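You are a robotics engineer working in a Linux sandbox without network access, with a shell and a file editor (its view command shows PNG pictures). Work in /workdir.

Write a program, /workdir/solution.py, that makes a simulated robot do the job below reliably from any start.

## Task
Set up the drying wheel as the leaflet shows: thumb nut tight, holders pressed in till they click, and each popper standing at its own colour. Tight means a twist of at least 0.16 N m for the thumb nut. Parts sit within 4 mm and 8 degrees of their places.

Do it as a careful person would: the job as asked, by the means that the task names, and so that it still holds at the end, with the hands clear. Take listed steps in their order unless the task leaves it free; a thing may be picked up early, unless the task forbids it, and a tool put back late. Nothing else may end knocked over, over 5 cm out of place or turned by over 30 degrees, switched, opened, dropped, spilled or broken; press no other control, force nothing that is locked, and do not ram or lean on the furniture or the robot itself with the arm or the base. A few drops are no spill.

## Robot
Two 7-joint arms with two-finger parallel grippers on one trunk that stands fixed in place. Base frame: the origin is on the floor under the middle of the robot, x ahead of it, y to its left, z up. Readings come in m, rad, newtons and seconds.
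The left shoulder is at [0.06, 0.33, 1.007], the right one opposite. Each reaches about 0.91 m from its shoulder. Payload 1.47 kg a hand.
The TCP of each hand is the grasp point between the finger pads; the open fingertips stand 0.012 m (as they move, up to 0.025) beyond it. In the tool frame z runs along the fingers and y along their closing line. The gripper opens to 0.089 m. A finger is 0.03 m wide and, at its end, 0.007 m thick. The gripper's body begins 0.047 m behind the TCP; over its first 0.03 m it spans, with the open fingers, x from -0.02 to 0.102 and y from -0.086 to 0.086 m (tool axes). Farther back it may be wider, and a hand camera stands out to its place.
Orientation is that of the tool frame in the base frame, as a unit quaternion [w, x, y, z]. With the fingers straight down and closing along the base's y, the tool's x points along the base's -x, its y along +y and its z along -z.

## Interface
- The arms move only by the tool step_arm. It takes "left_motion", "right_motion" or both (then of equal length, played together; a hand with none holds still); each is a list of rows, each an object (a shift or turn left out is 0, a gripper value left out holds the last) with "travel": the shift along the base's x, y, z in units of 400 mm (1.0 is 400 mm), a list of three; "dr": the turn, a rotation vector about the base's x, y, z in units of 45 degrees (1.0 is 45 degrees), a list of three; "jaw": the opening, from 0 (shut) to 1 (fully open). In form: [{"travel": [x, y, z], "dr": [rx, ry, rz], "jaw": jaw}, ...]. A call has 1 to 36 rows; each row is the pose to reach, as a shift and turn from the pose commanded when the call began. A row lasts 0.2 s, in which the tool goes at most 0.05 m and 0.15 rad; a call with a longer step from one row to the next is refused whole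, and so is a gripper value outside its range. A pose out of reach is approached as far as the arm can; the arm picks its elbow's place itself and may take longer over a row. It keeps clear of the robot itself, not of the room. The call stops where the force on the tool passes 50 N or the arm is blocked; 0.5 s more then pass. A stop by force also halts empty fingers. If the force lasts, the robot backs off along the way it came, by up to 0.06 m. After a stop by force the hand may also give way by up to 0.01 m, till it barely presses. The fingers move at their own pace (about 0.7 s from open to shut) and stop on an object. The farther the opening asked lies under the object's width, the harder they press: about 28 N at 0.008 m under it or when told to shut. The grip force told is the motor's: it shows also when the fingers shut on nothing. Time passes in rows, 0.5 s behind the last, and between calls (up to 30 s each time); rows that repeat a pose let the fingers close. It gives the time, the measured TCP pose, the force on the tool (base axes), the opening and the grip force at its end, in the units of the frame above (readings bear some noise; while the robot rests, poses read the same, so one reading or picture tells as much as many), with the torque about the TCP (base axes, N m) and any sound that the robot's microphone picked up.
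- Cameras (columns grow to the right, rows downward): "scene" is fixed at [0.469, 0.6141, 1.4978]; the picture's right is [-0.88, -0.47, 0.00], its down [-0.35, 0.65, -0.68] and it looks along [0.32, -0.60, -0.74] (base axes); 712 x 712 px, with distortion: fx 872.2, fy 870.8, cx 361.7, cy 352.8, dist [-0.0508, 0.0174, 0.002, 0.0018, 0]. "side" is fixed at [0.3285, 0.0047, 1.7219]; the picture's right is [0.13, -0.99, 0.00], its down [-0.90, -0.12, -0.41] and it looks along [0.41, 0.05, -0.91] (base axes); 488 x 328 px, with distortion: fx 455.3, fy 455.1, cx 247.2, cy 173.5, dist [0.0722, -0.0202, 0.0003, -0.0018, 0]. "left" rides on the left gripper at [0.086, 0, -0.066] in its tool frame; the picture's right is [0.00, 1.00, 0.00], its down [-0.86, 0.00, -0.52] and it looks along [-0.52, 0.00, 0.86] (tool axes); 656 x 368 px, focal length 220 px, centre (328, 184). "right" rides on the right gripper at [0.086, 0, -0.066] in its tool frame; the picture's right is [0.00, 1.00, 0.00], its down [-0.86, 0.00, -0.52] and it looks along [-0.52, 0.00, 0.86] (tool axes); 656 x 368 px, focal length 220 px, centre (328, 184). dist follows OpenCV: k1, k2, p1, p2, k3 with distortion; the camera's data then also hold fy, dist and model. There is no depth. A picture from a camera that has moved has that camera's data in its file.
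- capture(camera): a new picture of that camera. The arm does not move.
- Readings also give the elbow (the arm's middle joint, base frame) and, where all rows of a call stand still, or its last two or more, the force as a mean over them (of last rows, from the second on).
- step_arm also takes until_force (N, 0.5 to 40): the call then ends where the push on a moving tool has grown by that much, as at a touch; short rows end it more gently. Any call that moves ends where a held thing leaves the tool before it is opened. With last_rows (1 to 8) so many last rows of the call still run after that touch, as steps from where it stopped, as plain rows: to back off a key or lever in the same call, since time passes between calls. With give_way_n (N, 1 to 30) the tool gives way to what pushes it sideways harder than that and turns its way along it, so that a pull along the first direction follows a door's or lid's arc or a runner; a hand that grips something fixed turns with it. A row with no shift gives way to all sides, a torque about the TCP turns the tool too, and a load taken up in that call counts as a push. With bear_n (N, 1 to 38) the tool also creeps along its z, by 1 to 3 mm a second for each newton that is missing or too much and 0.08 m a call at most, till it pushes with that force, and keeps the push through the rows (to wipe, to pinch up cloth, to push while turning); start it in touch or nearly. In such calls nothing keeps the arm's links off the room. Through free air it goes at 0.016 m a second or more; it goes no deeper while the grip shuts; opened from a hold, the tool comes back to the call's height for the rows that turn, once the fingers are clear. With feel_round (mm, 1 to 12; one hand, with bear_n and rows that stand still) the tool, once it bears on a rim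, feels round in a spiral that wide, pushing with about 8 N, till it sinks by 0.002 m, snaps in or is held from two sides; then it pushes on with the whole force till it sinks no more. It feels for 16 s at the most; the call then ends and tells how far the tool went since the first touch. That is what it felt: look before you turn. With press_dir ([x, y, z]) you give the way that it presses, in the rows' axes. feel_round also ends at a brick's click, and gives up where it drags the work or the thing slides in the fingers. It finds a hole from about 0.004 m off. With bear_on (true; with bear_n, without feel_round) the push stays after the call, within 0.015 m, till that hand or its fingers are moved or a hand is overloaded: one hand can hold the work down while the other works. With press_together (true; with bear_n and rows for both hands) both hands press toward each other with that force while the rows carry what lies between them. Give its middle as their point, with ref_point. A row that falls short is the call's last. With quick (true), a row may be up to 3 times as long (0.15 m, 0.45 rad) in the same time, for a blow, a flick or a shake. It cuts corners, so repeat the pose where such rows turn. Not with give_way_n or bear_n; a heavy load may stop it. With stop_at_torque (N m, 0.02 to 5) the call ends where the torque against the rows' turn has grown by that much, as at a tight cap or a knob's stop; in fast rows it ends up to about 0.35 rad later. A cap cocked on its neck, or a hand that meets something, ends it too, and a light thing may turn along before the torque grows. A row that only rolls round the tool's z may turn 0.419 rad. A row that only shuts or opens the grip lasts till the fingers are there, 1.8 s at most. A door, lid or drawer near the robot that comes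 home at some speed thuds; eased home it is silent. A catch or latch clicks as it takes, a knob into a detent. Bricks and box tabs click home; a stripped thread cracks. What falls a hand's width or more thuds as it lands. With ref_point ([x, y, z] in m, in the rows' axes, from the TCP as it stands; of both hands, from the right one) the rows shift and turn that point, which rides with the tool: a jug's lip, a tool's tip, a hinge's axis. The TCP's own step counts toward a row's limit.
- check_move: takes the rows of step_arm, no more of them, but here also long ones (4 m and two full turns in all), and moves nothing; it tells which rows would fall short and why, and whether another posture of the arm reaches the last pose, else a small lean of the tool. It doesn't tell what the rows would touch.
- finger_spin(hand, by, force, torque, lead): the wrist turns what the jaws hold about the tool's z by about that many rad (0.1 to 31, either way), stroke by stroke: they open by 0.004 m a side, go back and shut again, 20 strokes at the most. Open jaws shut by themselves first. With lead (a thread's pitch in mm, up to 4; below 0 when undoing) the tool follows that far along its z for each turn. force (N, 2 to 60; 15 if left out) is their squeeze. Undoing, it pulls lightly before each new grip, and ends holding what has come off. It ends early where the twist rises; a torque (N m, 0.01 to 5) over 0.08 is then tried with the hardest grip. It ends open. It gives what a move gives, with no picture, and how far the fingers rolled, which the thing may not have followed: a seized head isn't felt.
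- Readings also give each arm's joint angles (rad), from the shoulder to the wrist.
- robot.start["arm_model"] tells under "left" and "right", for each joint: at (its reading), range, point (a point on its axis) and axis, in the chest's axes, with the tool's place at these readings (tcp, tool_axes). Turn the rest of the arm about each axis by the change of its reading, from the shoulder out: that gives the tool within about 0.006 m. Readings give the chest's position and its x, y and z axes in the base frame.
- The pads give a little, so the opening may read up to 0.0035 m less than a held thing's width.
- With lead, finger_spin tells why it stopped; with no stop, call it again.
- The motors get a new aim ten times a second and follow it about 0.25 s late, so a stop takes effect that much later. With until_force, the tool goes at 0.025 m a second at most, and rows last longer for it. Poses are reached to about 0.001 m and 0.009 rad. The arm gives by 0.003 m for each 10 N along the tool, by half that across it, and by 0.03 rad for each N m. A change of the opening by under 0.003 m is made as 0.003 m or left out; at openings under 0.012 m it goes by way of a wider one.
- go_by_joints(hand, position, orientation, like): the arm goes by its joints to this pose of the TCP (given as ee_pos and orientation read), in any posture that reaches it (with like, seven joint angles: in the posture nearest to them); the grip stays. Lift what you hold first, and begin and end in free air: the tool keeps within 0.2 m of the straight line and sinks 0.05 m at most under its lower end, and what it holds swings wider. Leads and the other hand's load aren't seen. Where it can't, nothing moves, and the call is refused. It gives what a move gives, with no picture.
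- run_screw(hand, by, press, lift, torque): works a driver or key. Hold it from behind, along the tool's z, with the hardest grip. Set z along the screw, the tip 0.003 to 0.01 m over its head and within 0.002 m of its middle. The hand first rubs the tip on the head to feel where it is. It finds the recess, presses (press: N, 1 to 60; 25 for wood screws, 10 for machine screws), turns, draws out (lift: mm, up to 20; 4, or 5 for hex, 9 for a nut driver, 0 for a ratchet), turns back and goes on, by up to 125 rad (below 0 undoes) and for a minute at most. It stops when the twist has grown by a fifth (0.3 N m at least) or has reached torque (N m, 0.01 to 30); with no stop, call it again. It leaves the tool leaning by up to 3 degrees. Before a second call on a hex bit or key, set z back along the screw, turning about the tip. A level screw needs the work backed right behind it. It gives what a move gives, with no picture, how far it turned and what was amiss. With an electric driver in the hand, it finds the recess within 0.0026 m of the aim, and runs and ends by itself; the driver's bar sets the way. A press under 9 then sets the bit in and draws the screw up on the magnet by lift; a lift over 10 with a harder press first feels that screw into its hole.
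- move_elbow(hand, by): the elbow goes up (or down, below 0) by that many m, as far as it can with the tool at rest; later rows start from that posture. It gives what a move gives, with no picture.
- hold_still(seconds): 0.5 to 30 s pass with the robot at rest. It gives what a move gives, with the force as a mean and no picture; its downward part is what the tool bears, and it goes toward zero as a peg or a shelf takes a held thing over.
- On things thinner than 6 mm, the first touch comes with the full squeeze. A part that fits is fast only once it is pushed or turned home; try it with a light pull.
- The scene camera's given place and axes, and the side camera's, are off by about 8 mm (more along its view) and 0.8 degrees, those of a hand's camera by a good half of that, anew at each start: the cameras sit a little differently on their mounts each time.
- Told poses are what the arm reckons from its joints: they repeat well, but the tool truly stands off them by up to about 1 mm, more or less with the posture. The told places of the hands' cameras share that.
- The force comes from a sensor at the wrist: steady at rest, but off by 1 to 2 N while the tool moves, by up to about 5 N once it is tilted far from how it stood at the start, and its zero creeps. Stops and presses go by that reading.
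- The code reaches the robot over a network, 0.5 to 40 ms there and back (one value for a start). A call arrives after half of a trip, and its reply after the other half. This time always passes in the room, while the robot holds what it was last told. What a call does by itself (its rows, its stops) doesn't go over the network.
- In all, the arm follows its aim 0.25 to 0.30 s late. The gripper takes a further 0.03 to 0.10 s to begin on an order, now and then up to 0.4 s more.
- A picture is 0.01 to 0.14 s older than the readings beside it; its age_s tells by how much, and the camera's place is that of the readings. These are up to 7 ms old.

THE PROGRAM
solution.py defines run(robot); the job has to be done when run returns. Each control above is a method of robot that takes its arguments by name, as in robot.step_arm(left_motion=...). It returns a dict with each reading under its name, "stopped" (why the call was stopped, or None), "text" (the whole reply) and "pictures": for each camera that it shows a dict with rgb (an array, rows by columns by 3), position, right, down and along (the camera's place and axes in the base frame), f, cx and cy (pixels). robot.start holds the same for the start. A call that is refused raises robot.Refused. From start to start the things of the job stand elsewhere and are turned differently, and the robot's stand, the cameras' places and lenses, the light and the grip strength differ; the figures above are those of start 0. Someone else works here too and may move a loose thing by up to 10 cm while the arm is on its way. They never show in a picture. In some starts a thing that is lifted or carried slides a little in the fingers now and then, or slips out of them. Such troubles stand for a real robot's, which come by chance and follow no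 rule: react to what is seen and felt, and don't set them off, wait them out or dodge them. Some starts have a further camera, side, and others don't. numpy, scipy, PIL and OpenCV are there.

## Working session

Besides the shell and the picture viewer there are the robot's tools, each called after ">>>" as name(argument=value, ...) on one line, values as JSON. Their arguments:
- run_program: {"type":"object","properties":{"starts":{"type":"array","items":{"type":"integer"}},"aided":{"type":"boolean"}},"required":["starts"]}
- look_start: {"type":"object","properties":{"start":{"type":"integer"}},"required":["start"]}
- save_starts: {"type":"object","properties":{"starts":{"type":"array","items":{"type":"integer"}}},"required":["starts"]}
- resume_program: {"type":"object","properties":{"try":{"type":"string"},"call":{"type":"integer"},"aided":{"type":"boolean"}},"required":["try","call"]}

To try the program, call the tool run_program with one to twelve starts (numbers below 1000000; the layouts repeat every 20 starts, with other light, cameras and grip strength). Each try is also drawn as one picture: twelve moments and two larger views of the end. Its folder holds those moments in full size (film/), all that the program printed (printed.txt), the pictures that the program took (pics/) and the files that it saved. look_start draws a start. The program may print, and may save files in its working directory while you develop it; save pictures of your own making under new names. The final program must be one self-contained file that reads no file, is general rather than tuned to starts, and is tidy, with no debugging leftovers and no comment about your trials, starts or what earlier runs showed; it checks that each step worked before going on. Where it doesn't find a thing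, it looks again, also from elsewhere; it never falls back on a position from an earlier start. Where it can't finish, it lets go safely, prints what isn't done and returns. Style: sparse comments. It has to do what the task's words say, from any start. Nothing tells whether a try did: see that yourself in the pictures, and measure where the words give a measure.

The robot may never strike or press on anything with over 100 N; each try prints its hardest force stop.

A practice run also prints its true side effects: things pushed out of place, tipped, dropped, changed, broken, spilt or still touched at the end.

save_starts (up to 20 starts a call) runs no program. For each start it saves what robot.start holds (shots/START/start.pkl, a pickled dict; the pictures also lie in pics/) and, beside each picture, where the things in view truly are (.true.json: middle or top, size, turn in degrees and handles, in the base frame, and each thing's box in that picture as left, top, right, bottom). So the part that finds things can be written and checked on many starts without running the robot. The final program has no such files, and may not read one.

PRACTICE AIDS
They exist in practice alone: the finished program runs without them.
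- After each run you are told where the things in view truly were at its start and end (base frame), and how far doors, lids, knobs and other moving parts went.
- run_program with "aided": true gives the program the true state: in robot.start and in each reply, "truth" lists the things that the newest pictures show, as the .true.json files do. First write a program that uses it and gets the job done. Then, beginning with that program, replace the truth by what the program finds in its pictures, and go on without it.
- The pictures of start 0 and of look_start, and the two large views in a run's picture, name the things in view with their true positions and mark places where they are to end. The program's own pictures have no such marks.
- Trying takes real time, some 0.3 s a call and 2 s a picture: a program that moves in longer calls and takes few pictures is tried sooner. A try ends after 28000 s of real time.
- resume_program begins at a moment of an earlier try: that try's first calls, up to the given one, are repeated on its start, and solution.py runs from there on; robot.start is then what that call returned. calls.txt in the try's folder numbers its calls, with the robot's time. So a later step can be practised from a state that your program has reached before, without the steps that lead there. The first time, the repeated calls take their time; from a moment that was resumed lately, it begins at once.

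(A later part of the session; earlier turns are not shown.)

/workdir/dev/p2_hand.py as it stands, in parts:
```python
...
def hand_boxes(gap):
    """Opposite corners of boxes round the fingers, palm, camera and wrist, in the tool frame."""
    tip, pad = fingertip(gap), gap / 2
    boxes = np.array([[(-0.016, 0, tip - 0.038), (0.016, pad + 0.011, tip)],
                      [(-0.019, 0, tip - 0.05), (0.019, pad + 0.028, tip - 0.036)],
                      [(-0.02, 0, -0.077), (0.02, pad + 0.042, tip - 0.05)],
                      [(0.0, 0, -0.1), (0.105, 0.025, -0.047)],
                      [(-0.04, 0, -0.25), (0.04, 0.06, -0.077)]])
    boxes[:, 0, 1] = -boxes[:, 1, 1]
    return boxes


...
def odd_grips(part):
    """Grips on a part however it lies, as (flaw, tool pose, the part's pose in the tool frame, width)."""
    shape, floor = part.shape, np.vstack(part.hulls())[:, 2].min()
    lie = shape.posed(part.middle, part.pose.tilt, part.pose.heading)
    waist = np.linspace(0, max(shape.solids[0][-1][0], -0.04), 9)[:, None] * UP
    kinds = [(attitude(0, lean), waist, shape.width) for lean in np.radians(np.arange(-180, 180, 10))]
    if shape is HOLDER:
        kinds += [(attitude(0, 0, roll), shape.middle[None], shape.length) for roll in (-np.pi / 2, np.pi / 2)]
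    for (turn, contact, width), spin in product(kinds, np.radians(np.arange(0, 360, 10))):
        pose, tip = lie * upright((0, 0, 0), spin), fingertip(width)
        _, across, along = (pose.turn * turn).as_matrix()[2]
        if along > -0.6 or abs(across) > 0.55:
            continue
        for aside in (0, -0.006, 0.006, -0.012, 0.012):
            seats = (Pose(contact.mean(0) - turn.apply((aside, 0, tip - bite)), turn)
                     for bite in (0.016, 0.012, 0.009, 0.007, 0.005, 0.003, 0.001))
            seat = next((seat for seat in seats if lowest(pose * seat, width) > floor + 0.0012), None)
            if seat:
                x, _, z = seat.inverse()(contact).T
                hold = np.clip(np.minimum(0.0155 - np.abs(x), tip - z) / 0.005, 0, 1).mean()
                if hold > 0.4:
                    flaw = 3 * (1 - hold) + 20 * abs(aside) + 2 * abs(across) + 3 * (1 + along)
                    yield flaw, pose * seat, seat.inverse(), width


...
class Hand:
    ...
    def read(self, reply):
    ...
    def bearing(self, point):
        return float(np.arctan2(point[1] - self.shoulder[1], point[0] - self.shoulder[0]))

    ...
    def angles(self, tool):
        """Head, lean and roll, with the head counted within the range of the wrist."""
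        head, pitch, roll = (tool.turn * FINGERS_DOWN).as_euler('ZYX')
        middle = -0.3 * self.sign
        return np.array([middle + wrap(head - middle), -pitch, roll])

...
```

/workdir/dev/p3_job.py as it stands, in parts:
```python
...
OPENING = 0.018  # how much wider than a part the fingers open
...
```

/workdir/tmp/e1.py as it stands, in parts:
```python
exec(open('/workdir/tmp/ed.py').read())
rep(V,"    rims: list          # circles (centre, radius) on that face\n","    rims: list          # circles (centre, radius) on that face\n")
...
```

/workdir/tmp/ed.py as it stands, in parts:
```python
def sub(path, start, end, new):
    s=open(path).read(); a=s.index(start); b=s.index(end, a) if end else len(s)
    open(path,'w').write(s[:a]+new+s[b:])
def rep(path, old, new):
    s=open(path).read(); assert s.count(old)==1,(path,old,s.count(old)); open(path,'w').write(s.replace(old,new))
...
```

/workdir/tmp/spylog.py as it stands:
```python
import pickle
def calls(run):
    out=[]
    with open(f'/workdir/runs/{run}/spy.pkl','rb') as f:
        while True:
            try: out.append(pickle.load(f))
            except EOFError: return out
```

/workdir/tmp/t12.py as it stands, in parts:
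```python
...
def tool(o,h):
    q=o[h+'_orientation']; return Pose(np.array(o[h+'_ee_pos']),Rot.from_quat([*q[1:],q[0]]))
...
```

```bash
cd /workdir; sed -n 301,600p dev/p3*.py
```

```text
        """Points round the kit that stand for whatever is beside it."""
        around = np.vstack([circle((x, y, self.mat), 0.055, 12) for x, y in self.kit])
        corners = around[ConvexHull(around[:, :2]).vertices]
        posts = np.vstack([np.linspace(a, b, int(apart(a, b) / 0.012) + 2)
                           for a, b in zip(corners, np.roll(corners, 1, 0))])
        return np.vstack([posts + z * UP for z in (0.06, 0.08, 0.1)])

    def obstacles(self, part):
        return np.vstack([self.racks + self.mat * UP, *(other.cloud() for other in self.others(part))])

    def crowding(self, part, point, inner, depth):
        """A function that rates how near a hand comes to other things while it has the part at this point.
        It leaves out what lies within inner of the point, or more than depth under it."""
        clouds = []
        for points in (self.obstacles(part), self.fence()):
            off = np.linalg.norm(points[:, :2] - point[:2], axis=1)
            clouds.append(points[(off > inner) & (off < 0.16) & (points[:, 2] > point[2] - depth)])

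        def rate(tool, gap):
            kit, fence = (clearance(tool, gap, points) for points in clouds)
            return 200 * max(0.012 - kit, 0) + 60 * max(0.008 - fence, 0) if kit > 0.001 else np.inf
        return rate

    def plan(self, part, place, hands=None):
        """The cost, hand, lean and heads at both ends of the best way to take a part to its place."""
        shape, best = part.shape, (np.inf,)
        ends = (part.pose.at, place.at)
        crowding = [self.crowding(part, end, shape.width / 2, shape.dip) for end in ends]
        heads = np.radians(np.arange(-120, 121, 10))
        for hand, lean in product(hands or self.hands, np.radians(np.arange(0, 33, 4))):
            grip = grip_on(shape, lean)
            bite_lost = 0.015 * np.sin(lean) / (shape.crown + shape.dip)
            tools = [upright(end, hand.bearing(end)) * grip for end in ends]
            if bite_lost > 0.5 or min(hand.spare_reach(tool) for tool in tools) < 0:
                continue
            height = self.passing_height(*tools, part, grip.inverse())

            def cost(k, head):
                tool, swing = upright(ends[k], head) * grip, abs(head - hand.bearing(ends[k]))
                spare = min(hand.spare_reach(tool), hand.spare_reach(tool.shifted((height - tool.at[2]) * UP)))
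                if spare < 0.004 or swing > 2.3:
                    return np.inf
                return crowding[k](tool, shape.width + OPENING) + 50 * max(0.025 - spare, 0) + 0.1 * swing

            first = hand.bearing(ends[0]) + heads
            second = first + wrap(place.yaw - part.pose.yaw) if shape is WHEEL else hand.bearing(ends[1]) + heads
            picks, puts = (np.array([cost(k, head) for head in row]) for k, row in enumerate((first, second)))
            i, j = [(picks + puts).argmin()] * 2 if shape is WHEEL else (picks.argmin(), puts.argmin())
            total = picks[i] + puts[j] + lean + 3 * bite_lost + 0.3 * (hand is not self.busy)
            if total < best[0]:
                best = (total, hand, lean, first[i], second[j])
        return best

    def take(self, part, place, hands=None):
        """Pick up a part for this place. Gives the hand and the yaw at which to put the part there."""
        shape = part.shape
        for _ in range(8):
            if part.lost:
                self.locate(part)
            cost, *way = self.plan(part, place, hands) if part.pose.tilt < 0.15 else (np.inf,)
            if not np.isfinite(cost):
                self.set_right(part)
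                continue
            hand, lean, head, last_head = way
            self.use(hand)
            grip, planned = grip_on(shape, lean), part.pose
            above = (shape.crown + shape.dip + 0.012) * UP
            self.travel(hand, upright(part.pose.at + above, head) * grip, shape.width + OPENING)
            part.lost = not self.follow(hand.look(), part)
            if part.lost or apart(planned.at, part.pose.at) > 0.008:
                continue
            hand.go(upright(part.pose.at + above, head) * grip, exact=True)
            if hand.move(upright(part.pose.at, head) * grip, stride=0.005, settle=2, until_force=6):
                raise Trouble('the fingers met something beside the %s' % shape.name)
            part.lost = not self.follow(hand.look(), part, (0.002, 0.0005))
            if part.lost:
                continue
            hand.jaws(0)
            if abs(hand.gap - shape.width + 0.001) > 0.003:
                hand.jaws(shape.width + OPENING)
                continue
            if shape is not WHEEL:
                part.pose = upright(part.pose.at, head)
            part.home = part.pose
            hand.hold(part)
            hand.grip.at[1] = 0
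            hand.move(hand.tool.shifted(0.025 * UP), stride=0.008)
            return hand, place.yaw if shape is WHEEL else last_head
        raise Trouble('the %s could not be gripped' % shape.name)

    def hover(self, hand, place, height, follow_base, aside=0.0):
        """Bring the load over its place. One picture shows both the load and the base that it goes on."""
        def over(shift=0.0):
            return hand.placing(place().shifted(height * UP - shift * level(place().yaw)))

        self.travel(hand, over(aside))
        for _ in range(3):
            view = hand.look()
            self.follow_load(hand, view)
            follow_base(view)
            if np.linalg.norm(over(aside).at - hand.tool.at) < 0.003:
                return hand.go(over(), exact=True)
            hand.go(over(aside))
        raise Trouble('the %s does not come to rest over its place' % hand.load.shape.name)

    def touch_down(self, hand, place, force, stride=0.0016, **options):
        """Lower the load until it touches. Gives how far it then stands above its place."""
        down = (place.at[2] - hand.load.pose.at[2] - 0.004) * UP
        hand.move(hand.tool.shifted(down), stride=stride, settle=2, until_force=force, **options)
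        return hand.load.pose.at[2] - place.at[2]

    def insert(self, hand, place, near, **options):
        """Lower a small load to within near of its place, tapping round for the hole if need be."""
        above = self.touch_down(hand, place, 3, **options)
        middle = hand.tool.shifted(0.002 * UP)
        for offset in [np.zeros(3), *np.vstack([circle((0, 0, 0), 0.0009 * k, 2 + 4 * k) for k in (1, 2, 3)])]:
            if above < near:
                break
            hand.go(hand.tool.shifted(0.002 * UP))
            hand.go(Pose(np.append(middle.at[:2], hand.tool.at[2]) + offset, middle.turn), exact=True)
            above = self.touch_down(hand, place, 2.5, 0.001, **options)
        if not -0.004 < above < near:
            raise Trouble('the %s does not go into its place' % hand.load.shape.name)
        return above

    def leave(self, hand):
        """Let go of the load and rise clear of it."""
        shape = hand.load.shape
        hand.release(shape.width + OPENING)
        hand.go(hand.tool.shifted((shape.crown + shape.dip + 0.012) * UP))

    def put_back(self, hand):
        """Set the load down where it was picked up, or else on a free spot, or else straight under the hand."""
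        part = hand.load
        places = [self.resting_place(hand, part, hand.grip, lean, part.shape.width + OPENING, self.free_spots(part))
                  for lean in np.radians(np.arange(-20, 71, 10))
                  if abs(Pose(UP, attitude(0, lean) * hand.grip.turn).tilt - np.pi / 2) < 0.09]
        for place in filter(None, [part.home, *places[:1]]):
            try:
                return self.set_down(hand, place)
            except (Trouble, self.robot.Refused):
                if not hand.load:
                    return
        hand.move(hand.tool.shifted((self.mat - hand.tool.at[2]) * UP), stride=0.005, until_force=3)
        part.lost = True
        self.leave(hand)

    # ---- parts that have fallen over or lie in a tight place

    def free_spots(self, part):
        """Places on the mat, within the kit as it was laid out, that have room round them."""
        grid = np.array(list(product(*map(np.arange, self.kit.min(0), self.kit.max(0), (0.025, 0.025)), [self.mat])))
        sides, taken = ConvexHull(self.kit).equations, self.obstacles(part)
        return [spot for spot in grid[(grid[:, :2] @ sides[:, :2].T + sides[:, 2] < 0).all(1)]
                if np.linalg.norm((taken - spot)[:, :2], axis=1).min() > 0.04 + part.shape.length / 3]

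    def resting_place(self, hand, part, grip, lean, gap, spots):
        """The best pose in which a hand with this grip and lean can leave the part on a spot, or None."""
        best, points = (np.inf, None), self.obstacles(part)
        for spot, swing in product(spots, np.radians(np.arange(-80, 81, 20))):
            pose = Pose(spot, attitude(hand.bearing(spot) + swing, lean) * grip.turn)
            foot = np.vstack(Part(part.shape, pose).hulls())[:, 2].min()
            pose = Pose(2 * spot - np.append(pose(part.shape.middle)[:2], foot), pose.turn)
            tool = pose * grip.inverse()
            cost = abs(swing) * (0.2 + abs(lean)) + 3 * min(apart(spot, other.shoulder) for other in self.hands)
            if pose.tilt > 0.1:
                again = Pose(spot, attitude(pose.heading, -0.35))
                if not any(other.spare_reach(again) > 0.02 and abs(wrap(pose.heading - other.bearing(spot))) < 1.8
                           for other in self.hands):
                    cost += 3
            spare = min(hand.spare_reach(tool), hand.spare_reach(tool.shifted(0.16 * UP)))
            if cost < best[0] and spare > 0.01 and lowest(tool, gap) > spot[2] + 0.001:
                cost += 100 * max(0.02 - (room := clearance(tool, gap, points)), 0)
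                best = (cost, pose) if room > 0.005 and cost < best[0] else best
        return best[1]

    def odd_picks(self, part):
        """Ways to lift a part as it lies, as (cost, hand, tool, grip, width, gap, how far to draw back)."""
        rate = self.crowding(part, part.middle, 0, 0.03)
        hull, hub = np.vstack(part.hulls()), self.wheel.pose.at
        for (flaw, tool, grip, width), slack in product(odd_grips(part), (OPENING, 0.008)):
            for back in (0.03, 0.06, 0.09):
                out = hull - back * tool.axis
                if hull[:, 2].max() > hub[2] or np.linalg.norm((out - hub)[:, :2], axis=1).min() > WHEEL_RADIUS + 0.003:
                    break
            else:
                continue
            path = [tool * Pose(-step * UP) for step in (0, back / 2, back)]
            path += [path[-1].shifted(rise * UP) for rise in (0.03, 0.07, 0.13)]
            costs = {}
            for hand in self.hands:
                swing = abs(wrap(hand.angles(tool)[0] - hand.bearing(tool.at)))
                spare = min(hand.spare_reach(pose) for pose in path)
                if spare > 0.006 and swing < 2.3:
                    costs[hand] = flaw + 0.2 * swing + 50 * max(0.025 - spare, 0) + 0.3 * (hand is not self.busy)
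            crowding = max(rate(pose, width + slack) for pose in path[:-1]) if costs else np.inf
            if np.isfinite(crowding):
                for hand, cost in costs.items():
                    yield cost + 0.5 * crowding + 0.6 * (slack < OPENING), hand, tool, grip, width, width + slack, back

    def plan_regrip(self, part):
        """The best pick, with the pose in which to leave the part: upright if that can be done, else lying."""
        ways = []
        for pick, lean in product(self.odd_picks(part), np.radians(np.arange(-20, 71, 10))):
            tilt = Pose(UP, attitude(0, lean) * pick[3].turn).tilt
            if tilt < 0.05 or abs(tilt - np.pi / 2) < 0.05:
                ways.append((pick[0] + abs(lean) + 5 * (tilt > 0.05), pick[1:], lean, tilt < 0.05))
        spots = self.free_spots(part)
        holders = [holder.pose.at - PEG_DEPTH * UP for seat, holder in self.seated.items() if seat not in self.standing]
        for _, pick, lean, stands in sorted(ways, key=lambda way: way[0])[:300]:
            hand, _, grip, _, gap, _ = pick
            place = self.resting_place(hand, part, grip, lean, gap, holders if stands and part.shape is POPPER else spots)
            if place:
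                return pick, place
        raise Trouble('a %s cannot be gripped where it lies' % part.shape.name)

    def set_right(self, part):
        """Pick up a part that cannot be taken as it lies, and set it down in a better way."""
        (hand, tool, grip, width, gap, back), place = self.plan_regrip(part)
        if hand is not self.busy:
            return self.use(hand)
        seat = part.pose.inverse() * tool
        self.travel(hand, tool * Pose(-back * UP), gap)
        part.lost = not self.follow(hand.look(), part, (0.002, 0.001, 0.02, 0.04))
        if part.lost or np.linalg.norm(part.pose(seat.at) - tool.at) > 0.005:
            return
        tool = part.pose * seat
        hand.go(tool * Pose(-back * UP), exact=True)
        if hand.move(tool, stride=0.005, settle=2, until_force=4):
            hand.move(hand.tool * Pose(-0.0015 * UP), settle=1)
        if np.linalg.norm(tool.at - hand.tool.at) < 0.006:
            hand.jaws(0)
        if abs(hand.gap - width + 0.001) < 0.003:
            hand.load, hand.grip, part.home = part, grip, None
        else:
            hand.jaws(gap)
        hand.go((hand.tool * Pose(-back * UP)).shifted(0.002 * UP), stride=0.008, until_force=10)
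        if not hand.load:
            part.lost = True
        elif part.shape is POPPER and place.tilt < 0.05:
            self.put_popper(hand, min(self.seated, key=lambda seat: apart(self.seated[seat].pose.at, place.at)), place.yaw)
        else:
            self.set_down(hand, place)

    def set_down(self, hand, place):
        part = hand.load
        self.hover(hand, lambda: place, 0.015, lambda view: None)
        self.insert(hand, place, 0.005)
        self.leave(hand)
        part.pose = place

    def attempt(self, step, *arguments):
        """Do a step, starting it afresh when something goes wrong."""
        for tries_left in range(ATTEMPTS, 0, -1):
            try:
                if self.busy and self.busy.load:
                    self.put_back(self.busy)
                return step(*arguments)
            except (Trouble, self.robot.Refused):
                if tries_left == 1:
                    raise
```

```bash
cd /workdir; cat dev/p4*.py; cat dev/spy.py dev/exp3.py dev/exp5.py tmp/mk.sh tmp/ed.py
```

```text
    # ---- the leaflet's steps

    def survey(self):
        self.mounted = []
        self.meet_wheel()
        self.take_stock({MOTOR: 1, COLLAR: 1, HOLDER: 6, NUT: 1, POPPER: 6})
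        self.motor, = self.spares(MOTOR)
        self.mounted.append(self.motor)
        self.kit = np.array([part.pose.at[:2] for part in self.parts])
        self.racks = np.vstack([rack_between(a, b) for shape in RACKS for a, b in combinations(self.spares(shape), 2)
                                if apart(a.pose.at, b.pose.at) < 0.062] + [np.zeros((0, 3))])
        poppers = self.spares(POPPER)
        costs = [[unlike(ring, popper.colour) for popper in poppers] for ring in self.ring_colours]
        self.popper_for = [poppers[k] for k in linear_sum_assignment(costs)[1]]

    def on_wheel(self, point, yaw=0.0):
        return standing(self.wheel.pose, point, yaw)

    def let_go_at(self, hand, place, spread=(0.002, 0.002)):
        """Leave the load at its place and see that it stays there."""
        part = hand.load
        self.leave(hand)
        part.lost = not self.follow(hand.look(), part, spread)
        off = part.pose.at - place.at
        if part.lost or np.hypot(*off[:2]) > 0.004 or abs(off[2]) > 0.006 or part.pose.tilt > 0.06:
            raise Trouble('the %s does not sit in its place' % part.shape.name)

    def mount_wheel(self):
        self.measure_motor(self.busy)
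        place = self.motor.pose.shifted(DISC_HEIGHT * UP)
        hand, _ = self.take(self.wheel, place)
        self.hover(hand, lambda: place, SHAFT_HEIGHT + 0.008, lambda view: None)
        if self.touch_down(hand, place, 6, give_way_n=2) > 0.004:
            hand.feel_round(8)
        if not -0.003 < self.wheel.pose.at[2] - place.at[2] < 0.004:
            raise Trouble('the wheel does not go down over the shaft and pin')
        self.let_go_at(hand, place, (0.003, 0.003, 0.02, 0.05))
        self.mounted.append(self.wheel)

    def mount_collar(self):
        collar, = self.spares(COLLAR)
        point = (HUB_HEIGHT + COLLAR.length) * UP
        hand, yaw = self.take(collar, self.on_wheel(point))
        self.hover(hand, lambda: self.on_wheel(point, yaw), 0.023, self.follow_wheel)
        self.insert(hand, self.on_wheel(point), 0.004, give_way_n=2)
        self.let_go_at(hand, self.on_wheel(point))
        self.mounted.append(collar)

    def start_nut(self):
        nut, = self.spares(NUT)
        point = (SHAFT_HEIGHT - DISC_HEIGHT + NUT.length - 0.001) * UP
        hand = min(self.hands, key=lambda hand: apart(hand.shoulder, self.wheel.pose.at))
        hand, yaw = self.take(nut, self.on_wheel(point), [hand])
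        self.hover(hand, lambda: self.on_wheel(point, yaw), 0.007, self.follow_wheel)
        self.insert(hand, self.on_wheel(point), 0.005)
        self.let_go_at(hand, self.on_wheel(point))
        self.mounted.append(nut)

    def tighten_nut(self):
        hand, nut = self.busy, self.mounted[-1]
        middle = np.append((nut.pose.at + self.wheel.pose.at)[:2] / 2, nut.pose.at[2])
        tool = upright(middle, hand.bearing(middle)) * grip_on(NUT, 0)
        self.travel(hand, tool.shifted(0.024 * UP), NUT.width + OPENING)
        hand.go(tool, exact=True)
        for _ in range(5):
            reply = hand.read(self.robot.finger_spin(hand=hand.side, by=31, force=15, torque=TWIST, lead=THREAD_PITCH_MM))
            if reply['stopped']:
                break
        hand.jaws(NUT.width + OPENING)
        hand.go(hand.tool.shifted(0.03 * UP))
        view = hand.look()
        self.follow_wheel(view)
        tight = self.on_wheel((HUB_HEIGHT + COLLAR.length + NUT.length) * UP)
        nut.pose = tight.shifted(0.003 * UP)
        if not self.follow(view, nut, (0.001, 0.005)) or np.linalg.norm(nut.pose.at - tight.at) > 0.004:
            raise Trouble('the thumb nut is not down on the collar')
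        if 'rose to the torque' not in reply['text']:
            raise Trouble('the thumb nut is not tight')

    def seat_holder(self, seat):
        point = SEATS[seat] + HOLDER_BODY * UP
        holder = min(self.spares(HOLDER), key=lambda part: -1 if part.lost or part.home else
                     self.plan(part, self.on_wheel(point))[0])
        hand, yaw = self.take(holder, self.on_wheel(point))
        self.hover(hand, lambda: self.on_wheel(point, yaw), 0.013, self.follow_wheel)
        hand.clicked = False
        above = self.insert(hand, self.on_wheel(point), 0.0105)
        hand.press(20, hand.tool.at[2] - above - 0.005)
        if hand.clicked:
            self.centre_wheel(hand, seat)
        self.leave(hand)
        self.follow_wheel(hand.look())
        holder.pose = self.on_wheel(point)
        self.press_home(hand, holder)
        self.mounted.append(holder)
        self.seated[seat] = holder

    def press_home(self, hand, holder):
        """Press on a holder with the edge of the fingertips until it has clicked and sits flat."""
        gap, (head, lean, _) = 0.006, hand.angles(hand.tool)
        turn = attitude(head, max(lean, 0.2))
        tool = Pose(holder.pose.at - turn.apply((-0.015, 0, fingertip(gap))), turn)
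        hand.go(tool.shifted(0.011 * UP), gap, exact=True)
        if hand.move(tool.shifted(-0.005 * UP), stride=0.0016, settle=2, until_force=3) and not hand.clicked:
            hand.press(45, tool.at[2] - 0.007)
        clicked, hand.clicked = hand.clicked, False
        if clicked:
            hand.press(18, tool.at[2] - 0.005)
        for _ in range(2):
            hand.move(tool.shifted(0.02 * UP), stride=0.005, settle=1)
        if not clicked:
            raise Trouble('a holder does not click')

    def centre_wheel(self, hand, seat):
        """With a seated holder in hand, turn the wheel to the middle of its play on the pin."""
        spoke, wanted = hand.load.pose.at - self.wheel.pose.at, self.motor.pose.turn.apply(SEATS[seat])
        angle = np.clip(wrap(np.arctan2(*wanted[1::-1]) - np.arctan2(*spoke[1::-1])), -0.08, 0.08)
        if abs(angle) > 0.012:
            hand.nudge(angle * np.cross(UP, spoke), angle * UP)

    def popper_place(self, seat, yaw=0.0):
        return upright(self.seated[seat].pose.at + (POPPER.length - PEG_DEPTH) * UP, yaw)

    def put_popper(self, hand, seat, yaw):
        def follow_base(view):
            self.follow_wheel(view)
            self.follow(view, self.seated[seat], (0.001, 0.0003))

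        self.hover(hand, lambda: self.popper_place(seat, yaw), 0.025, follow_base, 0.012)
        self.insert(hand, self.popper_place(seat), 0.006)
        self.leave(hand)

    def stand_popper(self, seat):
        popper = self.popper_for[seat]
        hand, yaw = self.take(popper, self.popper_place(seat))
        self.put_popper(hand, seat, yaw)
        view = hand.look()
        self.follow_wheel(view)
        if self.follow_popper(view, seat) is None:
            popper.lost = True
            raise Trouble('a popper does not stand in its holder')
        self.mounted.append(popper)
        self.standing[seat] = popper

    def cage(self, seat, off):
        """The hand and tool pose at which the fingers close along a popper's lean."""
        popper, top = self.standing[seat], self.popper_place(seat)
        rate, ways = self.crowding(popper, popper.pose.at, POPPER.width / 2, POPPER.dip), []
        for hand, side, skew, lean in product(self.hands, (-1, 1), (0, -0.2, 0.2, -0.4, 0.4), np.arange(0, 0.6, 0.07)):
            head = np.arctan2(off[1], off[0]) + side * np.pi / 2 + skew
            tool = upright(top.at + 0.016 * UP - 0.1 * off, head) * grip_on(POPPER, lean)
            swing = abs(wrap(head - hand.bearing(top.at)))
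            if hand.spare_reach(tool.shifted(0.035 * UP)) > 0.005 and swing < 2.3:
                cost = rate(tool, POPPER.width + OPENING) + lean + 0.1 * swing + 3 * abs(skew)
                ways.append((cost + (hand is not self.busy), hand, tool))
        if not any(np.isfinite(way[0]) for way in ways):
            raise Trouble('a leaning popper is out of reach')
        return min(ways, key=lambda way: way[0])[1:]

    def straighten(self, hand, tool):
        """Close the fingers round a leaning popper, short of a grip, so that it rocks upright."""
        self.travel(hand, tool.shifted(0.035 * UP), POPPER.width + 0.026)
        hand.go(tool, exact=True)
        for slack in (0.0145, 0.0105, 0.0065, 0.0025):
            hand.jaws(POPPER.width + slack)
        self.robot.hold_still(seconds=1.5)
        hand.jaws(POPPER.width + 0.026)
        hand.go(tool.shifted(0.035 * UP))

    def inspect(self):
        """Look the wheel over from above, and straighten the poppers that lean."""
        for _ in range(8):
            view = self.look_down(self.busy, self.wheel.pose.at, 0.24)
            self.follow_wheel(view)
            offs = {seat: self.follow_popper(view, seat) for seat in self.standing}
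            if any(off is None for off in offs.values()):
                raise Trouble('a popper is missing from its holder')
            cages = [self.cage(seat, off) for seat, off in offs.items() if np.linalg.norm(off) > 0.0035]
            if not cages:
                return
            if all(hand is not self.busy for hand, _ in cages):
                self.use(cages[0][0])
                continue
            for hand, tool in cages:
                if hand is self.busy:
                    self.straighten(hand, tool)
        raise Trouble('a popper keeps leaning in its holder')

    def far_first(self):
        return sorted(range(6), key=lambda seat: -self.wheel.pose(SEATS[seat])[0])

    def work(self):
        for step in (self.survey, self.mount_wheel, self.mount_collar, self.start_nut, self.tighten_nut):
            self.attempt(step)
        for step, seat in product((self.seat_holder, self.stand_popper), self.far_first()):
            self.attempt(step, seat)
        self.attempt(self.inspect)

    def undone(self):
        shapes = [part.shape for part in self.mounted]
        counts = [(WHEEL, 1), (COLLAR, 1), (NUT, 1), (HOLDER, 6), (POPPER, 6)]
        return ['%d %s' % (count - shapes.count(shape), shape.name) for shape, count in counts
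                if shapes.count(shape) < count]

    def withdraw(self):
        """Set down what is still held and take the hands away."""
        if self.busy and self.busy.load:
            self.put_back(self.busy)
        if self.busy and self.mat is not None:
            self.park(self.busy)


def run(robot):
    job = Job(robot)
    try:
        job.work()
        print('Done.')
    except (Trouble, robot.Refused) as trouble:
        print('Not done: %s. Not yet fitted: %s.' % (trouble, ', '.join(job.undone()) or 'nothing'))
    try:
        job.withdraw()
    except (Trouble, robot.Refused) as trouble:
        print('The hand could not be taken away: %s.' % trouble)
# dev only: logs calls, replays them offline
import pickle, re, sys
np.set_printoptions(precision=4, suppress=True, linewidth=200)
import builtins
_log = []
def print(*a, **k):
    if not _log: _log.append(open('log.txt', 'w'))
    builtins.print(*a, **k, file=_log[0], flush=True)
    if a and str(a[0]).startswith(('!!!', 'Not done', 'Done')): builtins.print(*a, **k)
class Spy:
    def __init__(s, robot):
        s.r = robot; s.start = robot.start; s.Refused = robot.Refused; s.n = 0; s.truth = robot.start.get('truth')
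        s.f = open('spy.pkl', 'wb'); pickle.dump(('start', {}, robot.start), s.f); s.last = None
    def __getattr__(s, name):
        def call(**kw):
            o = getattr(s.r, name)(**kw); s.n += 1
            pickle.dump((name, kw, o), s.f); s.f.flush()
            if o.get('truth'): s.truth = o['truth']
            if name == 'capture': return o
            h = kw.get('hand') or ('left' if 'left_motion' in kw else 'right')
            opts = {k: v for k, v in kw.items() if 'motion' not in k and k != 'press_dir'}
            extra = [l[:200] for l in o['text'].split('\n') if not l.startswith(('t:', 'left_', 'right_', 'chest', 'right joints allow', 'left joints allow')) and l != o['stopped']]
            if set(opts) - {'until_force'} or extra or o['stopped']:
                print('  #%d' % s.n, h[0], o['t'], opts, o[h + '_ee_pos'], 'F', o[h + '_contact_force'], 'M', o[h + '_moment'], 'gap', o[h + '_finger_gap'], re.sub(r'stopped in row (\d+).*as much as was asked.*', r'TOUCH \1', o['stopped'] or '')[:200], extra or '')
            return o
        return call
def mm(v): return np.round(np.array(v) * 1000, 1).tolist()
def deg(v): return np.round(np.degrees(v), 1).tolist()
def wrapm(cls, name, after):
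    f = getattr(cls, name)
    def g(self, *a, **k):
        pre = after(self, a, None, True)
        r = f(self, *a, **k); after(self, a, (r, pre), False); return r
    setattr(cls, name, g)
def _follow(job, a, r, pre):
    if pre: return a[1].pose
    p = a[1].pose; print('  #%d follow' % job.robot.n, a[1].shape.name, r[0], 'met %.2f' % LAST[0], mm(p.at), 'd', mm(p.at - r[1].at), 'yaw', deg(p.yaw), 'tilt', deg(p.tilt))
def _load(job, a, r, pre):
    h = a[0]
    if pre: return h.grip
    t = min(job.robot.truth or [], key=lambda t: np.linalg.norm(np.array(t['centre']) - h.load.pose.at), default=None)
    mid = h.load.pose((0, 0, (h.load.shape.crown + (0.006 if h.load.shape is POPPER else 0) - h.load.shape.length) / 2))
    print('  #%d load' % job.robot.n, h.load.shape.name, 'met %.2f' % LAST[0], 'd(tool)', mm(h.grip.at - r[1].at), 'rot', deg((h.grip.turn * r[1].turn.inv()).as_rotvec()), 'gap', h.gap, t and ('ERR', mm(mid - t['centre']), t['tilt']))
def _plan(job, a, r, pre):
    if not pre and sys._getframe(2).f_code.co_name == 'take': print('PLAN', a[0].shape.name, mm(a[0].pose.at), '->', mm(a[1].at), 'cost %.2f' % r[0][0], r[0][1].side, deg(r[0][2:]))
def _stock(job, a, r, pre):
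    if not pre: print('STOCK mat', mm(job.mat), [(p.shape.name[:6], np.round(p.pose.at * 1000).astype(int).tolist()) for p in job.parts])
def _cal(job, a, r, pre):
    if not pre: print('CAL', a[0].side, mm(a[0].mount.at), deg(a[0].mount.turn.as_rotvec()), 'wheel', mm(job.wheel.pose.at), deg(job.wheel.pose.yaw), 'white', a[0].white)
def _lower(job, a, r, pre):
    if not pre: print('  lower ->', mm(r[0]))
def _pop(job, a, r, pre):
    if not pre: print('  #%d lean' % job.robot.n, a[1], None if r[0] is None else mm(r[0][:2]))
LAST = [0]
_track = track
def track(*a, **k):
    r = _track(*a, **k); LAST[0] = r[1]; return r
_best = best_track
def best_track(*a, **k):
    r = _best(*a, **k); LAST[0] = r[1]; return r
for n, f in (('follow', _follow), ('follow_load', _load), ('plan', _plan), ('take_stock', _stock), ('calibrate', _cal), ('touch_down', _lower), ('follow_popper', _pop)):
    if hasattr(Job, n): wrapm(Job, n, f)
def save_job(job, name):
    P = lambda p: (p.at, p.turn.as_quat())
    ix = job.parts.index
    st = dict(mat=job.mat, parts=[(p.shape.name, P(p.pose), p.colour) for p in job.parts], rings=job.ring_colours, kit=job.kit,
              mounted=[ix(p) for p in job.mounted], seated={k: ix(p) for k, p in job.seated.items()}, standing={k: ix(p) for k, p in job.standing.items()},
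              busy=job.hands.index(job.busy), pf=[ix(p) if p in job.parts else None for p in job.popper_for], hands=[(P(h.mount), h.white, h.mat) for h in job.hands], extra=[(p.lost, p.home and P(p.home)) for p in job.parts])
    pickle.dump(st, open(name + '.job', 'wb')); print('SAVED', name, 'call', job.robot.n)
def load_job(robot, path):
    st = pickle.load(open(path, 'rb')); Q = lambda p: Pose(p[0], Rot.from_quat(p[1]))
    job = Job(robot); S = {s.name: s for s in (MOTOR, WHEEL, COLLAR, NUT, HOLDER, POPPER)}
    job.mat, job.ring_colours, job.kit = st['mat'], st['rings'], st['kit']
    job.parts = [Part(S[n], Q(p), c) for n, p, c in st['parts']]
    for p, (lost, home) in zip(job.parts, st.get('extra', [])): p.lost, p.home = lost, home and Q(home)
    job.mounted = [job.parts[i] for i in st['mounted']]
    job.seated = {k: job.parts[i] for k, i in st['seated'].items()}; job.standing = {k: job.parts[i] for k, i in st['standing'].items()}
    job.wheel, job.motor = [next(p for p in job.parts if p.shape is s) for s in (WHEEL, MOTOR)]
    job.busy = job.hands[st['busy']]
    job.popper_for = [None if i is None else job.parts[i] for i in st.get('pf', [])]
    for h, (m, w, c) in zip(job.hands, st['hands']): h.mount, h.white, h.mat = Q(m), w, (job.mat if c is True else c or None)
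    return job
def truth(job, names, cam='scene'):
    o = job.robot.capture(camera=cam)
    print("  TRUTH", [(t["name"][-3:], *np.round(np.array(t["centre"]) * 1000).astype(int).tolist(), int(t["yaw"]), t["tilt"]) for t in o.get('truth') or [] if any(n in t['name'] for n in names.split()) and (t['name'] not in ('popper', 'lure holder') or t['centre'][1] < 0.12)])
VERBOSE = True
# practice drops: open the fingers somewhere on the next level carry
SLIP = {'armed': None}
_play = Hand.play
def play(hand, rows, **options):
    far = np.linalg.norm(rows[-1].get('travel', [0, 0, 0])[:2]) * 0.4
    if SLIP['armed'] is not None and hand.load and far > 0.05:
        i = int(SLIP['armed'] * (len(rows) - 1)); SLIP['armed'] = None
        rows = [dict(r) for r in rows[:i + 3]]
        for r in rows[i:]: r['jaw'] = (hand.load.shape.width + 0.012) / FULL_GAP
        print('!!! practice drop of', hand.load.shape.name, 'call', hand.robot.n)
        hand.robot.step_arm(**{hand.side + '_motion': rows})
        rows, options = [{'jaw': 0}] * 2, {}
    return _play(hand, rows, **options)
Hand.play = play
_attempt = Job.attempt
def attempt(job, step, *a):
    def logged(*a):
        print('===', step.__name__, *a, 'call', job.robot.n)
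        try: return step(*a)
        except (Trouble, job.robot.Refused) as e:
            print('!!! Trouble:', e, 'call', job.robot.n)
            if job.robot.truth: truth(job, 'wheel collar nut holder popper', job.busy.side)
            if hasattr(job, 'popper_for'): save_job(job, 'trouble%d' % job.robot.n)
            raise
    r = _attempt(job, logged, *a)
    if hasattr(job, 'popper_for'): save_job(job, step.__name__ + ''.join(map(str, a)))
    return r
Job.attempt = attempt
_run = run
def run(robot):
    _run(Spy(robot))
def run(robot):
    o = robot.hold_still(seconds=0.5)
    robot.start = {**pickle.load(open('/workdir/shots/1/start.pkl','rb')), **o}
    job = load_job(Spy(robot), '/workdir/runs/%s/%s.job' % (RUN, JOB))
    rng = np.random.default_rng(SEED)
    out = []
    todo = [(POPPER, s) for s in job.far_first()] if job.seated else [(COLLAR, 0), (NUT, 0)] + [(HOLDER, s) for s in job.far_first()]
    for shape, seat in todo:
        if shape is POPPER and rng.random() < 0.2:
            job.stand_popper(seat); continue
        part = job.spares(shape)[rng.integers(len(job.spares(shape)))] if shape is not POPPER else job.popper_for[seat]
        point = SEATS[seat] + HOLDER_BODY * UP if shape is HOLDER else 0.045 * UP
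        place = (lambda yaw=0: job.on_wheel(point, yaw)) if shape is not POPPER else (lambda yaw=0: job.popper_place(seat, yaw))
        try:
            hand, yaw = job.take(part, place())
            SLIP['armed'] = rng.random() * 0.9
            job.hover(hand, lambda: place(yaw), 0.02, lambda v: None)
        except Trouble as t:
            print(t)
        hand = job.busy; at = part.pose.at; views = []
        job.parts.remove(part)
        if hand.tool.at[2] < 1.0: hand.go(hand.within_reach(hand.tool.shifted(0.03 * UP)))
        for off in [np.zeros(3), *circle((0, 0, 0), 0.1, 4)]:
            job.look_down(hand, (at[0] + off[0], at[1] + off[1], job.mat), 0.29); views.append(job.robot.n)
        out.append(dict(shape=shape.name, at=at, views=views, home=part.home and part.home.at, colour=part.colour))
        save_job(job, 'drop%d' % len(out))
    pickle.dump(out, open('drops.pkl', 'wb'))
#!/bin/bash
# usage: mk.sh expfile RUN JOB SEED [extra python]
cd /workdir; printf "RUN, JOB, SEED = '%s', '%s', %s\n%s\n" "$2" "$3" "$4" "$5" > /tmp/params.py; ./build.sh dev/spy.py /tmp/params.py dev/$1.py; grep "SAVED $3 " runs/$2/log.txt
def sub(path, start, end, new):
    s=open(path).read(); a=s.index(start); b=s.index(end, a) if end else len(s)
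    open(path,'w').write(s[:a]+new+s[b:])
def rep(path, old, new):
    s=open(path).read(); assert s.count(old)==1,(path,old,s.count(old)); open(path,'w').write(s.replace(old,new))
V,H,J,S=['/workdir/dev/p%s.py'%n for n in ('1_vision','2_hand','3_job','4_steps')]
```

```bash
cd /workdir; cat tmp/dl.py tmp/oldviews.py tmp/t42.py tmp/t43.py; ls runs | tail -30
```

```text
import sys,pickle,numpy as np,cv2,time,glob
G={}; exec(''.join(open(f).read() for f in sorted(glob.glob('/workdir/dev/p[0-9]_*.py'))),G)
globals().update({k:v for k,v in G.items() if not k.startswith('__')})
np.set_printoptions(precision=1,suppress=True,linewidth=200)
D=pickle.load(open('/workdir/tmp/drops.pkl','rb'))
S={s.name:s for s in (MOTOR,WHEEL,COLLAR,NUT,HOLDER,POPPER)}; Q=lambda p:Pose(p[0],Rot.from_quat(p[1]))
def views_of(d):
    out=[]
    for v in d['views']:
        m,white,_=d['st']['hands'][v['side']=='left']; w,x,y,z=v['q']; tool=Pose(np.array(v['pos']),Rot.from_quat([x,y,z,w]))
        out.append(View(v['pic'],Q(m),white,[tool(h) for h in finger_hulls(v['gap'])]))
    return out
def parts_of(d): return [Part(S[n],Q(p),c) for n,p,c in d['st']['parts']]
def show(v): return np.clip((v.rgb/255)**0.7*255,0,255).astype(np.uint8)
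O=pickle.load(open('/workdir/tmp/old.pkl','rb'))
class FakeRobot:
    start=pickle.load(open('/workdir/shots/1/start.pkl','rb')); Refused=KeyError
def job_of(d):
    job=Job(FakeRobot()); o=O[d['run'][-2:]]; first=parts_of(o)
    job.mat=d['st']['mat']; job.parts=parts_of(d); job.wheel=[p for p in job.parts if p.shape is WHEEL][0]; job.motor=[p for p in job.parts if p.shape is MOTOR][0]
    job.first_views=[v.past(first,0) for v in views_of(o)]; job.kit=np.array([p.pose.at[:2] for p in first])
    job.racks=np.vstack([rack_between(a,b) for sh in RACKS for a,b in combinations([p for p in first if p.shape is sh],2) if apart(a.pose.at,b.pose.at)<0.062])
    job.popper_for=[p for p in first if p.shape is POPPER]; job.busy=job.hands[d['st']['busy']]
    job.mounted=[job.parts[i] for i in d['st']['mounted']]; job.seated={k:job.parts[i] for k,i in d['st']['seated'].items()}; job.standing={k:job.parts[i] for k,i in d['st']['standing'].items()}
    return job
import sys,pickle,numpy as np,re
sys.path.insert(0,'/workdir/tmp')
from spylog import calls
def survey(run):
    C=calls(run); st=pickle.load(open('/workdir/runs/%s/survey.job'%run,'rb'))
    n=int(re.search(r'SAVED survey call (\d+)',open('/workdir/runs/%s/log.txt'%run).read()).group(1))
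    views=[]
    for i in [i for i in range(n,0,-1) if C[i][0]=='capture'][:7]:
        side=C[i][1]['camera']; L=next(C[j][2] for j in range(i,-1,-1) if side+'_orientation' in C[j][2])
        views.append(dict(side=side,pic=C[i][2]['pictures'][side],pos=L[side+'_ee_pos'],q=L[side+'_orientation'],gap=L[side+'_finger_gap']))
    return dict(st=st,views=views)
if __name__=='__main__':
    pickle.dump({r[-2:]:survey(r) for r in ('026_start23','026_start21','024_start14','024_start15')},open('/workdir/tmp/old.pkl','wb'))
exec(open('/workdir/tmp/dl.py').read())
for i,d in enumerate(D):
    if len(sys.argv)>1 and str(i) not in sys.argv[1:]: continue
    t=d['truth'][0]; c=np.array(t['centre']); sh=S[d['shape']]
    if c[2]<0.5: continue
    job=job_of(d); vs=[v.past(job.parts,c[2]-0.01) for v in views_of(d)]
    if 20<t['tilt']<160: q,met=best_track(vs,sh,[sh.posed(c,np.radians(t['tilt']),h) for h in np.radians(np.arange(0,360,10))],loose(0.001,0.001,0.05,0.1))
    else: q=sh.posed(c,0)
    part=Part(sh,q); job.parts.append(part); t0=time.time()
    s='%d %s %s tilt %.0f head %.0f: '%(i,sh.name,c*1000,np.degrees(q.tilt),np.degrees(q.heading))
    if q.tilt<0.15:
        r=job.plan(part,job.on_wheel(SEATS[0]+0.03*UP)); s+='normal %.1f '%r[0]
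    try:
        (hand,tool,grip,width,gap,back),place=job.plan_regrip(part)
        s+='%s pick %s w %.0f gap %.0f back %.0f mid %s -> %s tilt %.0f head %.0f tool %s'%(hand.side,np.degrees(hand.angles(tool)).round(),width*1e3,gap*1e3,back*1e3,grip(sh.middle)*1000,(place(sh.middle)*1000).round(),np.degrees(place.tilt),np.degrees(place.heading),np.degrees(hand.angles(place*grip.inverse())).round())
    except Trouble as e: s+=str(e)
    print(s,'%.0fs'%(time.time()-t0),flush=True)
exec(open('/workdir/tmp/dl.py').read())
for i,d in enumerate(D):
    if str(i) not in sys.argv[1:]: continue
    t=d['truth'][0]; c=np.array(t['centre']); sh=S[d['shape']]
    job=job_of(d); vs=[v.past(job.parts,c[2]-0.01) for v in views_of(d)]
    q,met=best_track(vs,sh,[sh.posed(c,np.radians(t['tilt']),h) for h in np.radians(np.arange(0,360,10))],loose(0.001,0.001,0.05,0.1))
    part=Part(sh,q); job.parts.append(part); P=job.obstacles(part); P=P[np.linalg.norm((P-c)[:,:2],axis=1)<0.16]; res=[]
    for flaw,tool,grip,width in odd_grips(part):
        for h in job.hands:
            cl=clearance(tool,width+0.008,P); sw=abs(wrap(h.angles(tool)[0]-h.bearing(tool.at))); sp=h.spare_reach(tool)
            if sp>0: res.append((round(cl*1000,1),h.side[0],np.degrees(h.angles(tool)).round().tolist(),width,'swing %.1f spare %.0f up %.0f flaw %.1f'%(sw,sp*1000,1000*h.spare_reach((tool*Pose(-0.03*UP)).shifted(0.13*UP)),flaw),'hit',(P[np.argmin([clearance(tool,width+0.008,p[None]) for p in P])]*1000).round().tolist() if False else '',tool))
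    res.sort(key=lambda r:-r[0]); print(i,sh.name,c*1000,np.degrees([q.tilt,q.heading]),len(res))
    ok=[r for r in res if float(r[4].split()[1])<2.3]
    for r in res[:2]+ok[:2]:
        k=np.argmin([clearance(r[-1],r[3]+0.008,p[None]) for p in P]); print('   ',*r[:5],(P[k]*1000).round(),(r[-1].inverse()(P[k])*1000).round())
020_start5
020_start6
020_start7
020_start8
020_start9
021_start3
022_start2
023_start3
023_start5
024_start12
024_start13
024_start14
024_start15
024_start16
024_start17
024_start18
024_start19
025_start12
026_start20
026_start21
026_start22
026_start23
027_start21
028_start23
029_start23
030_start21
031_start14
032_start15
033_start24
033_start25
```

```bash
cd /workdir; grep -l "check_move" dev/*.py tmp/*.py runs/*/calls.txt 2>/dev/null | head; python3 - <<'E'
import pickle
s=pickle.load(open('shots/1/start.pkl','rb'))
import pprint
pprint.pprint(s['arm_model']['right'],width=200,compact=True)
E
cat tmp/spylog.py; grep -n "Trouble\|slip" runs/0*/log.txt | grep -i slip | head -40
```

```text
{'at': [0.95173, -0.33039, -0.28187, 1.94517, -0.08971, 1.51268, -2.45166],
 'axis': [[0.0, 0.0, 1.0], [-0.8144, 0.5803, 0.0], [-0.1882, -0.2642, 0.9459], [-0.6297, 0.7716, 0.0902], [0.7703, 0.6352, -0.0559], [-0.6361, 0.7716, 0.0008], [0.0012, 0.002, -1.0]],
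 'point': [[0.06, -0.33, 0.0], [0.06, -0.33, 0.0], [0.0048, -0.4074, 0.2772], [0.0444, -0.377, 0.2935], [0.316, -0.1621, 0.3514], [0.316, -0.1621, 0.3514], [0.3748, -0.1136, 0.2546]],
 'range': [[-3.05433, 3.05433], [-2.02458, 2.05949], [-3.05433, 3.05433], [-0.05236, 3.15905], [-3.05433, 3.05433], [-1.65806, 3.10669], [-3.05433, 3.05433]],
 'slides': [False, False, False, False, False, False, False],
 'tcp': [0.375, -0.1133, 0.1048],
 'tool_axes': [[-1.0, 0.0005, -0.0012], [0.0005, 1.0, 0.002], [0.0012, 0.002, -1.0]]}
import pickle
def calls(run):
    out=[]
    with open(f'/workdir/runs/{run}/spy.pkl','rb') as f:
        while True:
            try: out.append(pickle.load(f))
            except EOFError: return out
runs/024_start17/log.txt:108:!!! Trouble: the holder slipped out of the fingers
runs/028_start23/log.txt:5:the holder slipped out of the fingers
runs/028_start23/log.txt:13:the holder slipped out of the fingers
runs/028_start23/log.txt:21:the holder slipped out of the fingers
runs/028_start23/log.txt:29:the holder slipped out of the fingers
runs/028_start23/log.txt:37:the holder slipped out of the fingers
runs/028_start23/log.txt:44:the holder slipped out of the fingers
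runs/029_start23/log.txt:34:the popper slipped out of the fingers
runs/029_start23/log.txt:43:the popper slipped out of the fingers
runs/030_start21/log.txt:7:the clamp collar slipped out of the fingers
runs/030_start21/log.txt:14:the thumb nut slipped out of the fingers
runs/030_start21/log.txt:21:the holder slipped out of the fingers
runs/030_start21/log.txt:28:the holder slipped out of the fingers
runs/030_start21/log.txt:35:the holder slipped out of the fingers
runs/030_start21/log.txt:42:the holder slipped out of the fingers
runs/030_start21/log.txt:54:the holder slipped out of the fingers
runs/031_start14/log.txt:9:the clamp collar slipped out of the fingers
runs/031_start14/log.txt:16:the thumb nut slipped out of the fingers
runs/031_start14/log.txt:23:the holder slipped out of the fingers
runs/031_start14/log.txt:29:the holder slipped out of the fingers
runs/031_start14/log.txt:35:the holder slipped out of the fingers
runs/031_start14/log.txt:42:the holder slipped out of the fingers
runs/031_start14/log.txt:49:the holder slipped out of the fingers
runs/031_start14/log.txt:56:the holder slipped out of the fingers
runs/032_start15/log.txt:5:the popper slipped out of the fingers
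runs/032_start15/log.txt:12:the popper slipped out of the fingers
```

```bash
cd /workdir; cp -r dev /tmp/dev_backup_4; cat > /tmp/e.py <<'E'
exec(open('/workdir/tmp/ed.py').read())
sub(H,"    boxes = np.array([[(-0.016","    boxes[:, 0, 1]","""    boxes = np.array([[(-0.0155, 0, tip - 0.014), (0.0155, pad + 0.008, tip)],
                      [(-0.016, 0, tip - 0.038), (0.016, pad + 0.012, tip - 0.014)],
                      [(-0.019, 0, tip - 0.043), (0.019, pad + 0.024, tip - 0.036)],
                      [(-0.019, 0, tip - 0.051), (0.019, pad + 0.032, tip - 0.043)],
                      [(-0.02, 0, -0.077), (0.02, pad + 0.042, tip - 0.051)],
                      [(0.0, 0, -0.1), (0.105, 0.025, -0.047)],
                      [(-0.04, 0, -0.25), (0.04, 0.06, -0.077)]])
""")
rep(H,"middle = -0.3 * self.sign","middle = self.bearing(tool.at)")
rep(H,"if along > -0.6 or abs(across) > 0.55:","if along > -0.5 or abs(across) > 0.65:")
rep(J,"product(self.odd_grips(part), (OPENING, 0.008))" if 0 else "(OPENING, 0.008))","(OPENING, 0.01, 0.005))")
rep(J,"if spare > 0.006 and swing < 2.3:","if spare > 0.004 and swing < 2.85:")
rep(J,"for rise in (0.03, 0.07, 0.13)]","for rise in (0.03, 0.06, 0.1)]")
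rep(J,"0.6 * (slack < OPENING)","80 * (OPENING - slack)")
E
python3 /tmp/e.py; (python3 tmp/t42.py 0 1 2 3 4 5 6 7 8 9 10 11 12 > /tmp/a.txt &) ; python3 tmp/t42.py $(seq 13 30); sleep 20; cat /tmp/a.txt
```

```text
13 holder [650. 180. 770.] tilt 89 head -79: left pick [-169.    0.    1.] w 30 gap 48 back 30 mid [ 0.   0.  17.6] -> [ 611. -136.  758.] tilt 90 head 70 tool [-20.  10.   0.] 1s
14 holder [586. 215. 768.] tilt 0 head 0: normal 0.0 left pick [ 0. 60.  0.] w 18 gap 36 back 30 mid [-15.5   0.   11. ] -> [ 611. -161.  764.] tilt 0 head 159 tool [-42.  60.   0.] 4s
15 holder [554. 181. 758.] tilt 90 head -179: left pick [ 1. 10.  0.] w 18 gap 36 back 30 mid [ 3.9  0.  20.7] -> [ 611. -136.  758.] tilt 90 head 120 tool [-60.  10.   0.] 1s
17 thumb nut [ 630. -101.  757.] tilt 0 head 0: normal 0.2 right pick [-80.  -0.   0.] w 32 gap 50 back 30 mid [ 0.   0.  18.5] -> [ 610. -160.  758.] tilt 0 head 0 tool [17. -0.  0.] 3s
18 holder [626. 228. 758.] tilt 89 head 8: a holder cannot be gripped where it lies 1s
19 holder [633. 123. 758.] tilt 92 head -174: left pick [-84.  10.   2.] w 30 gap 48 back 30 mid [ 0.   0.  21.6] -> [ 610. -110.  758.] tilt 90 head -69 tool [21. 10.  0.] 1s
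20 holder [691. 139. 758.] tilt 91 head 66: a holder cannot be gripped where it lies 1s
21 holder [609. 135. 758.] tilt 94 head 16: left pick [-74.  10.  -4.] w 30 gap 48 back 30 mid [-12.    0.   19.6] -> [ 610. -135.  758.] tilt 90 head 50 tool [-40.  10.   0.] 1s
22 holder [620. 170. 758.] tilt 90 head -130: a holder cannot be gripped where it lies 1s
23 holder [574.   0. 758.] tilt 89 head 2: left pick [ 2. 11.  0.] w 18 gap 36 back 30 mid [-3.9  0.  19.3] -> [ 610. -135.  759.] tilt 90 head -40 tool [-40.  10.   0.] 1s
24 popper [742. -27. 759.] tilt 85 head -101: a popper cannot be gripped where it lies 0s
25 popper [784. 144. 759.] tilt 87 head -77: a popper cannot be gripped where it lies 0s
0 holder [735.  68. 828.] tilt 93 head -19: left pick [-19.  17.   0.] w 18 gap 36 back 30 mid [-9.8  0.  18.6] -> [ 611. -160.  759.] tilt 90 head -42 tool [-42.  20.   0.] 0s
1 holder [709. 223. 758.] tilt 93 head 2: a holder cannot be gripped where it lies 0s
2 holder [610. 214. 764.] tilt 0 head 0: normal inf left pick [-0. 10.  0.] w 18 gap 36 back 30 mid [-12.7   0.   12.9] -> [ 611. -135.  765.] tilt 0 head 0 tool [-40.  10.   0.] 4s
3 holder [612. 139. 764.] tilt 0 head 0: normal 2.6 left pick [-60.  10.   0.] w 18 gap 36 back 30 mid [-6.7  0.  12.9] -> [ 611. -135.  765.] tilt 0 head 0 tool [-40.  10.   0.] 5s
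4 holder [620. 105. 758.] tilt 89 head -114: a holder cannot be gripped where it lies 0s
5 holder [639.  50. 828.] tilt 89 head -87: left pick [-177.    0.    1.] w 30 gap 48 back 30 mid [-6.   0.  17.6] -> [ 611. -135.  759.] tilt 90 head 30 tool [-60.  10.   0.] 1s
6 popper [811. 102. 765.] tilt 98 head -89: a popper cannot be gripped where it lies 0s
8 clamp collar [ 597. -142.  753.] tilt 0 head 0: normal 1.5 a clamp collar cannot be gripped where it lies 1s
9 thumb nut [ 613. -118.  757.] tilt 0 head 0: normal 0.3 right pick [10. -0.  0.] w 32 gap 50 back 30 mid [ 6.   0.  18.5] -> [ 611. -161.  757.] tilt 0 head 0 tool [17. -0.  0.] 3s
10 holder [690. 116. 764.] tilt 0 head 0: normal inf left pick [-60.  50.   0.] w 18 gap 36 back 30 mid [-3.1  0.  18.6] -> [ 611. -161.  764.] tilt 0 head -111 tool [-42.  50.   0.] 2s
11 holder [596. 250. 776.] tilt 0 head 0: normal 0.4 left pick [30. 10.  0.] w 18 gap 36 back 30 mid [-6.7  0.  12.9] -> [ 611. -136.  764.] tilt 0 head 70 tool [-40.  10.   0.] 5s
12 holder [667. 162. 776.] tilt 0 head 0: normal 0.1 left pick [-40.  10.   0.] w 18 gap 36 back 30 mid [-0.7  0.  16.9] -> [ 611. -136.  764.] tilt 0 head 70 tool [-40.  10.   0.] 6s
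```

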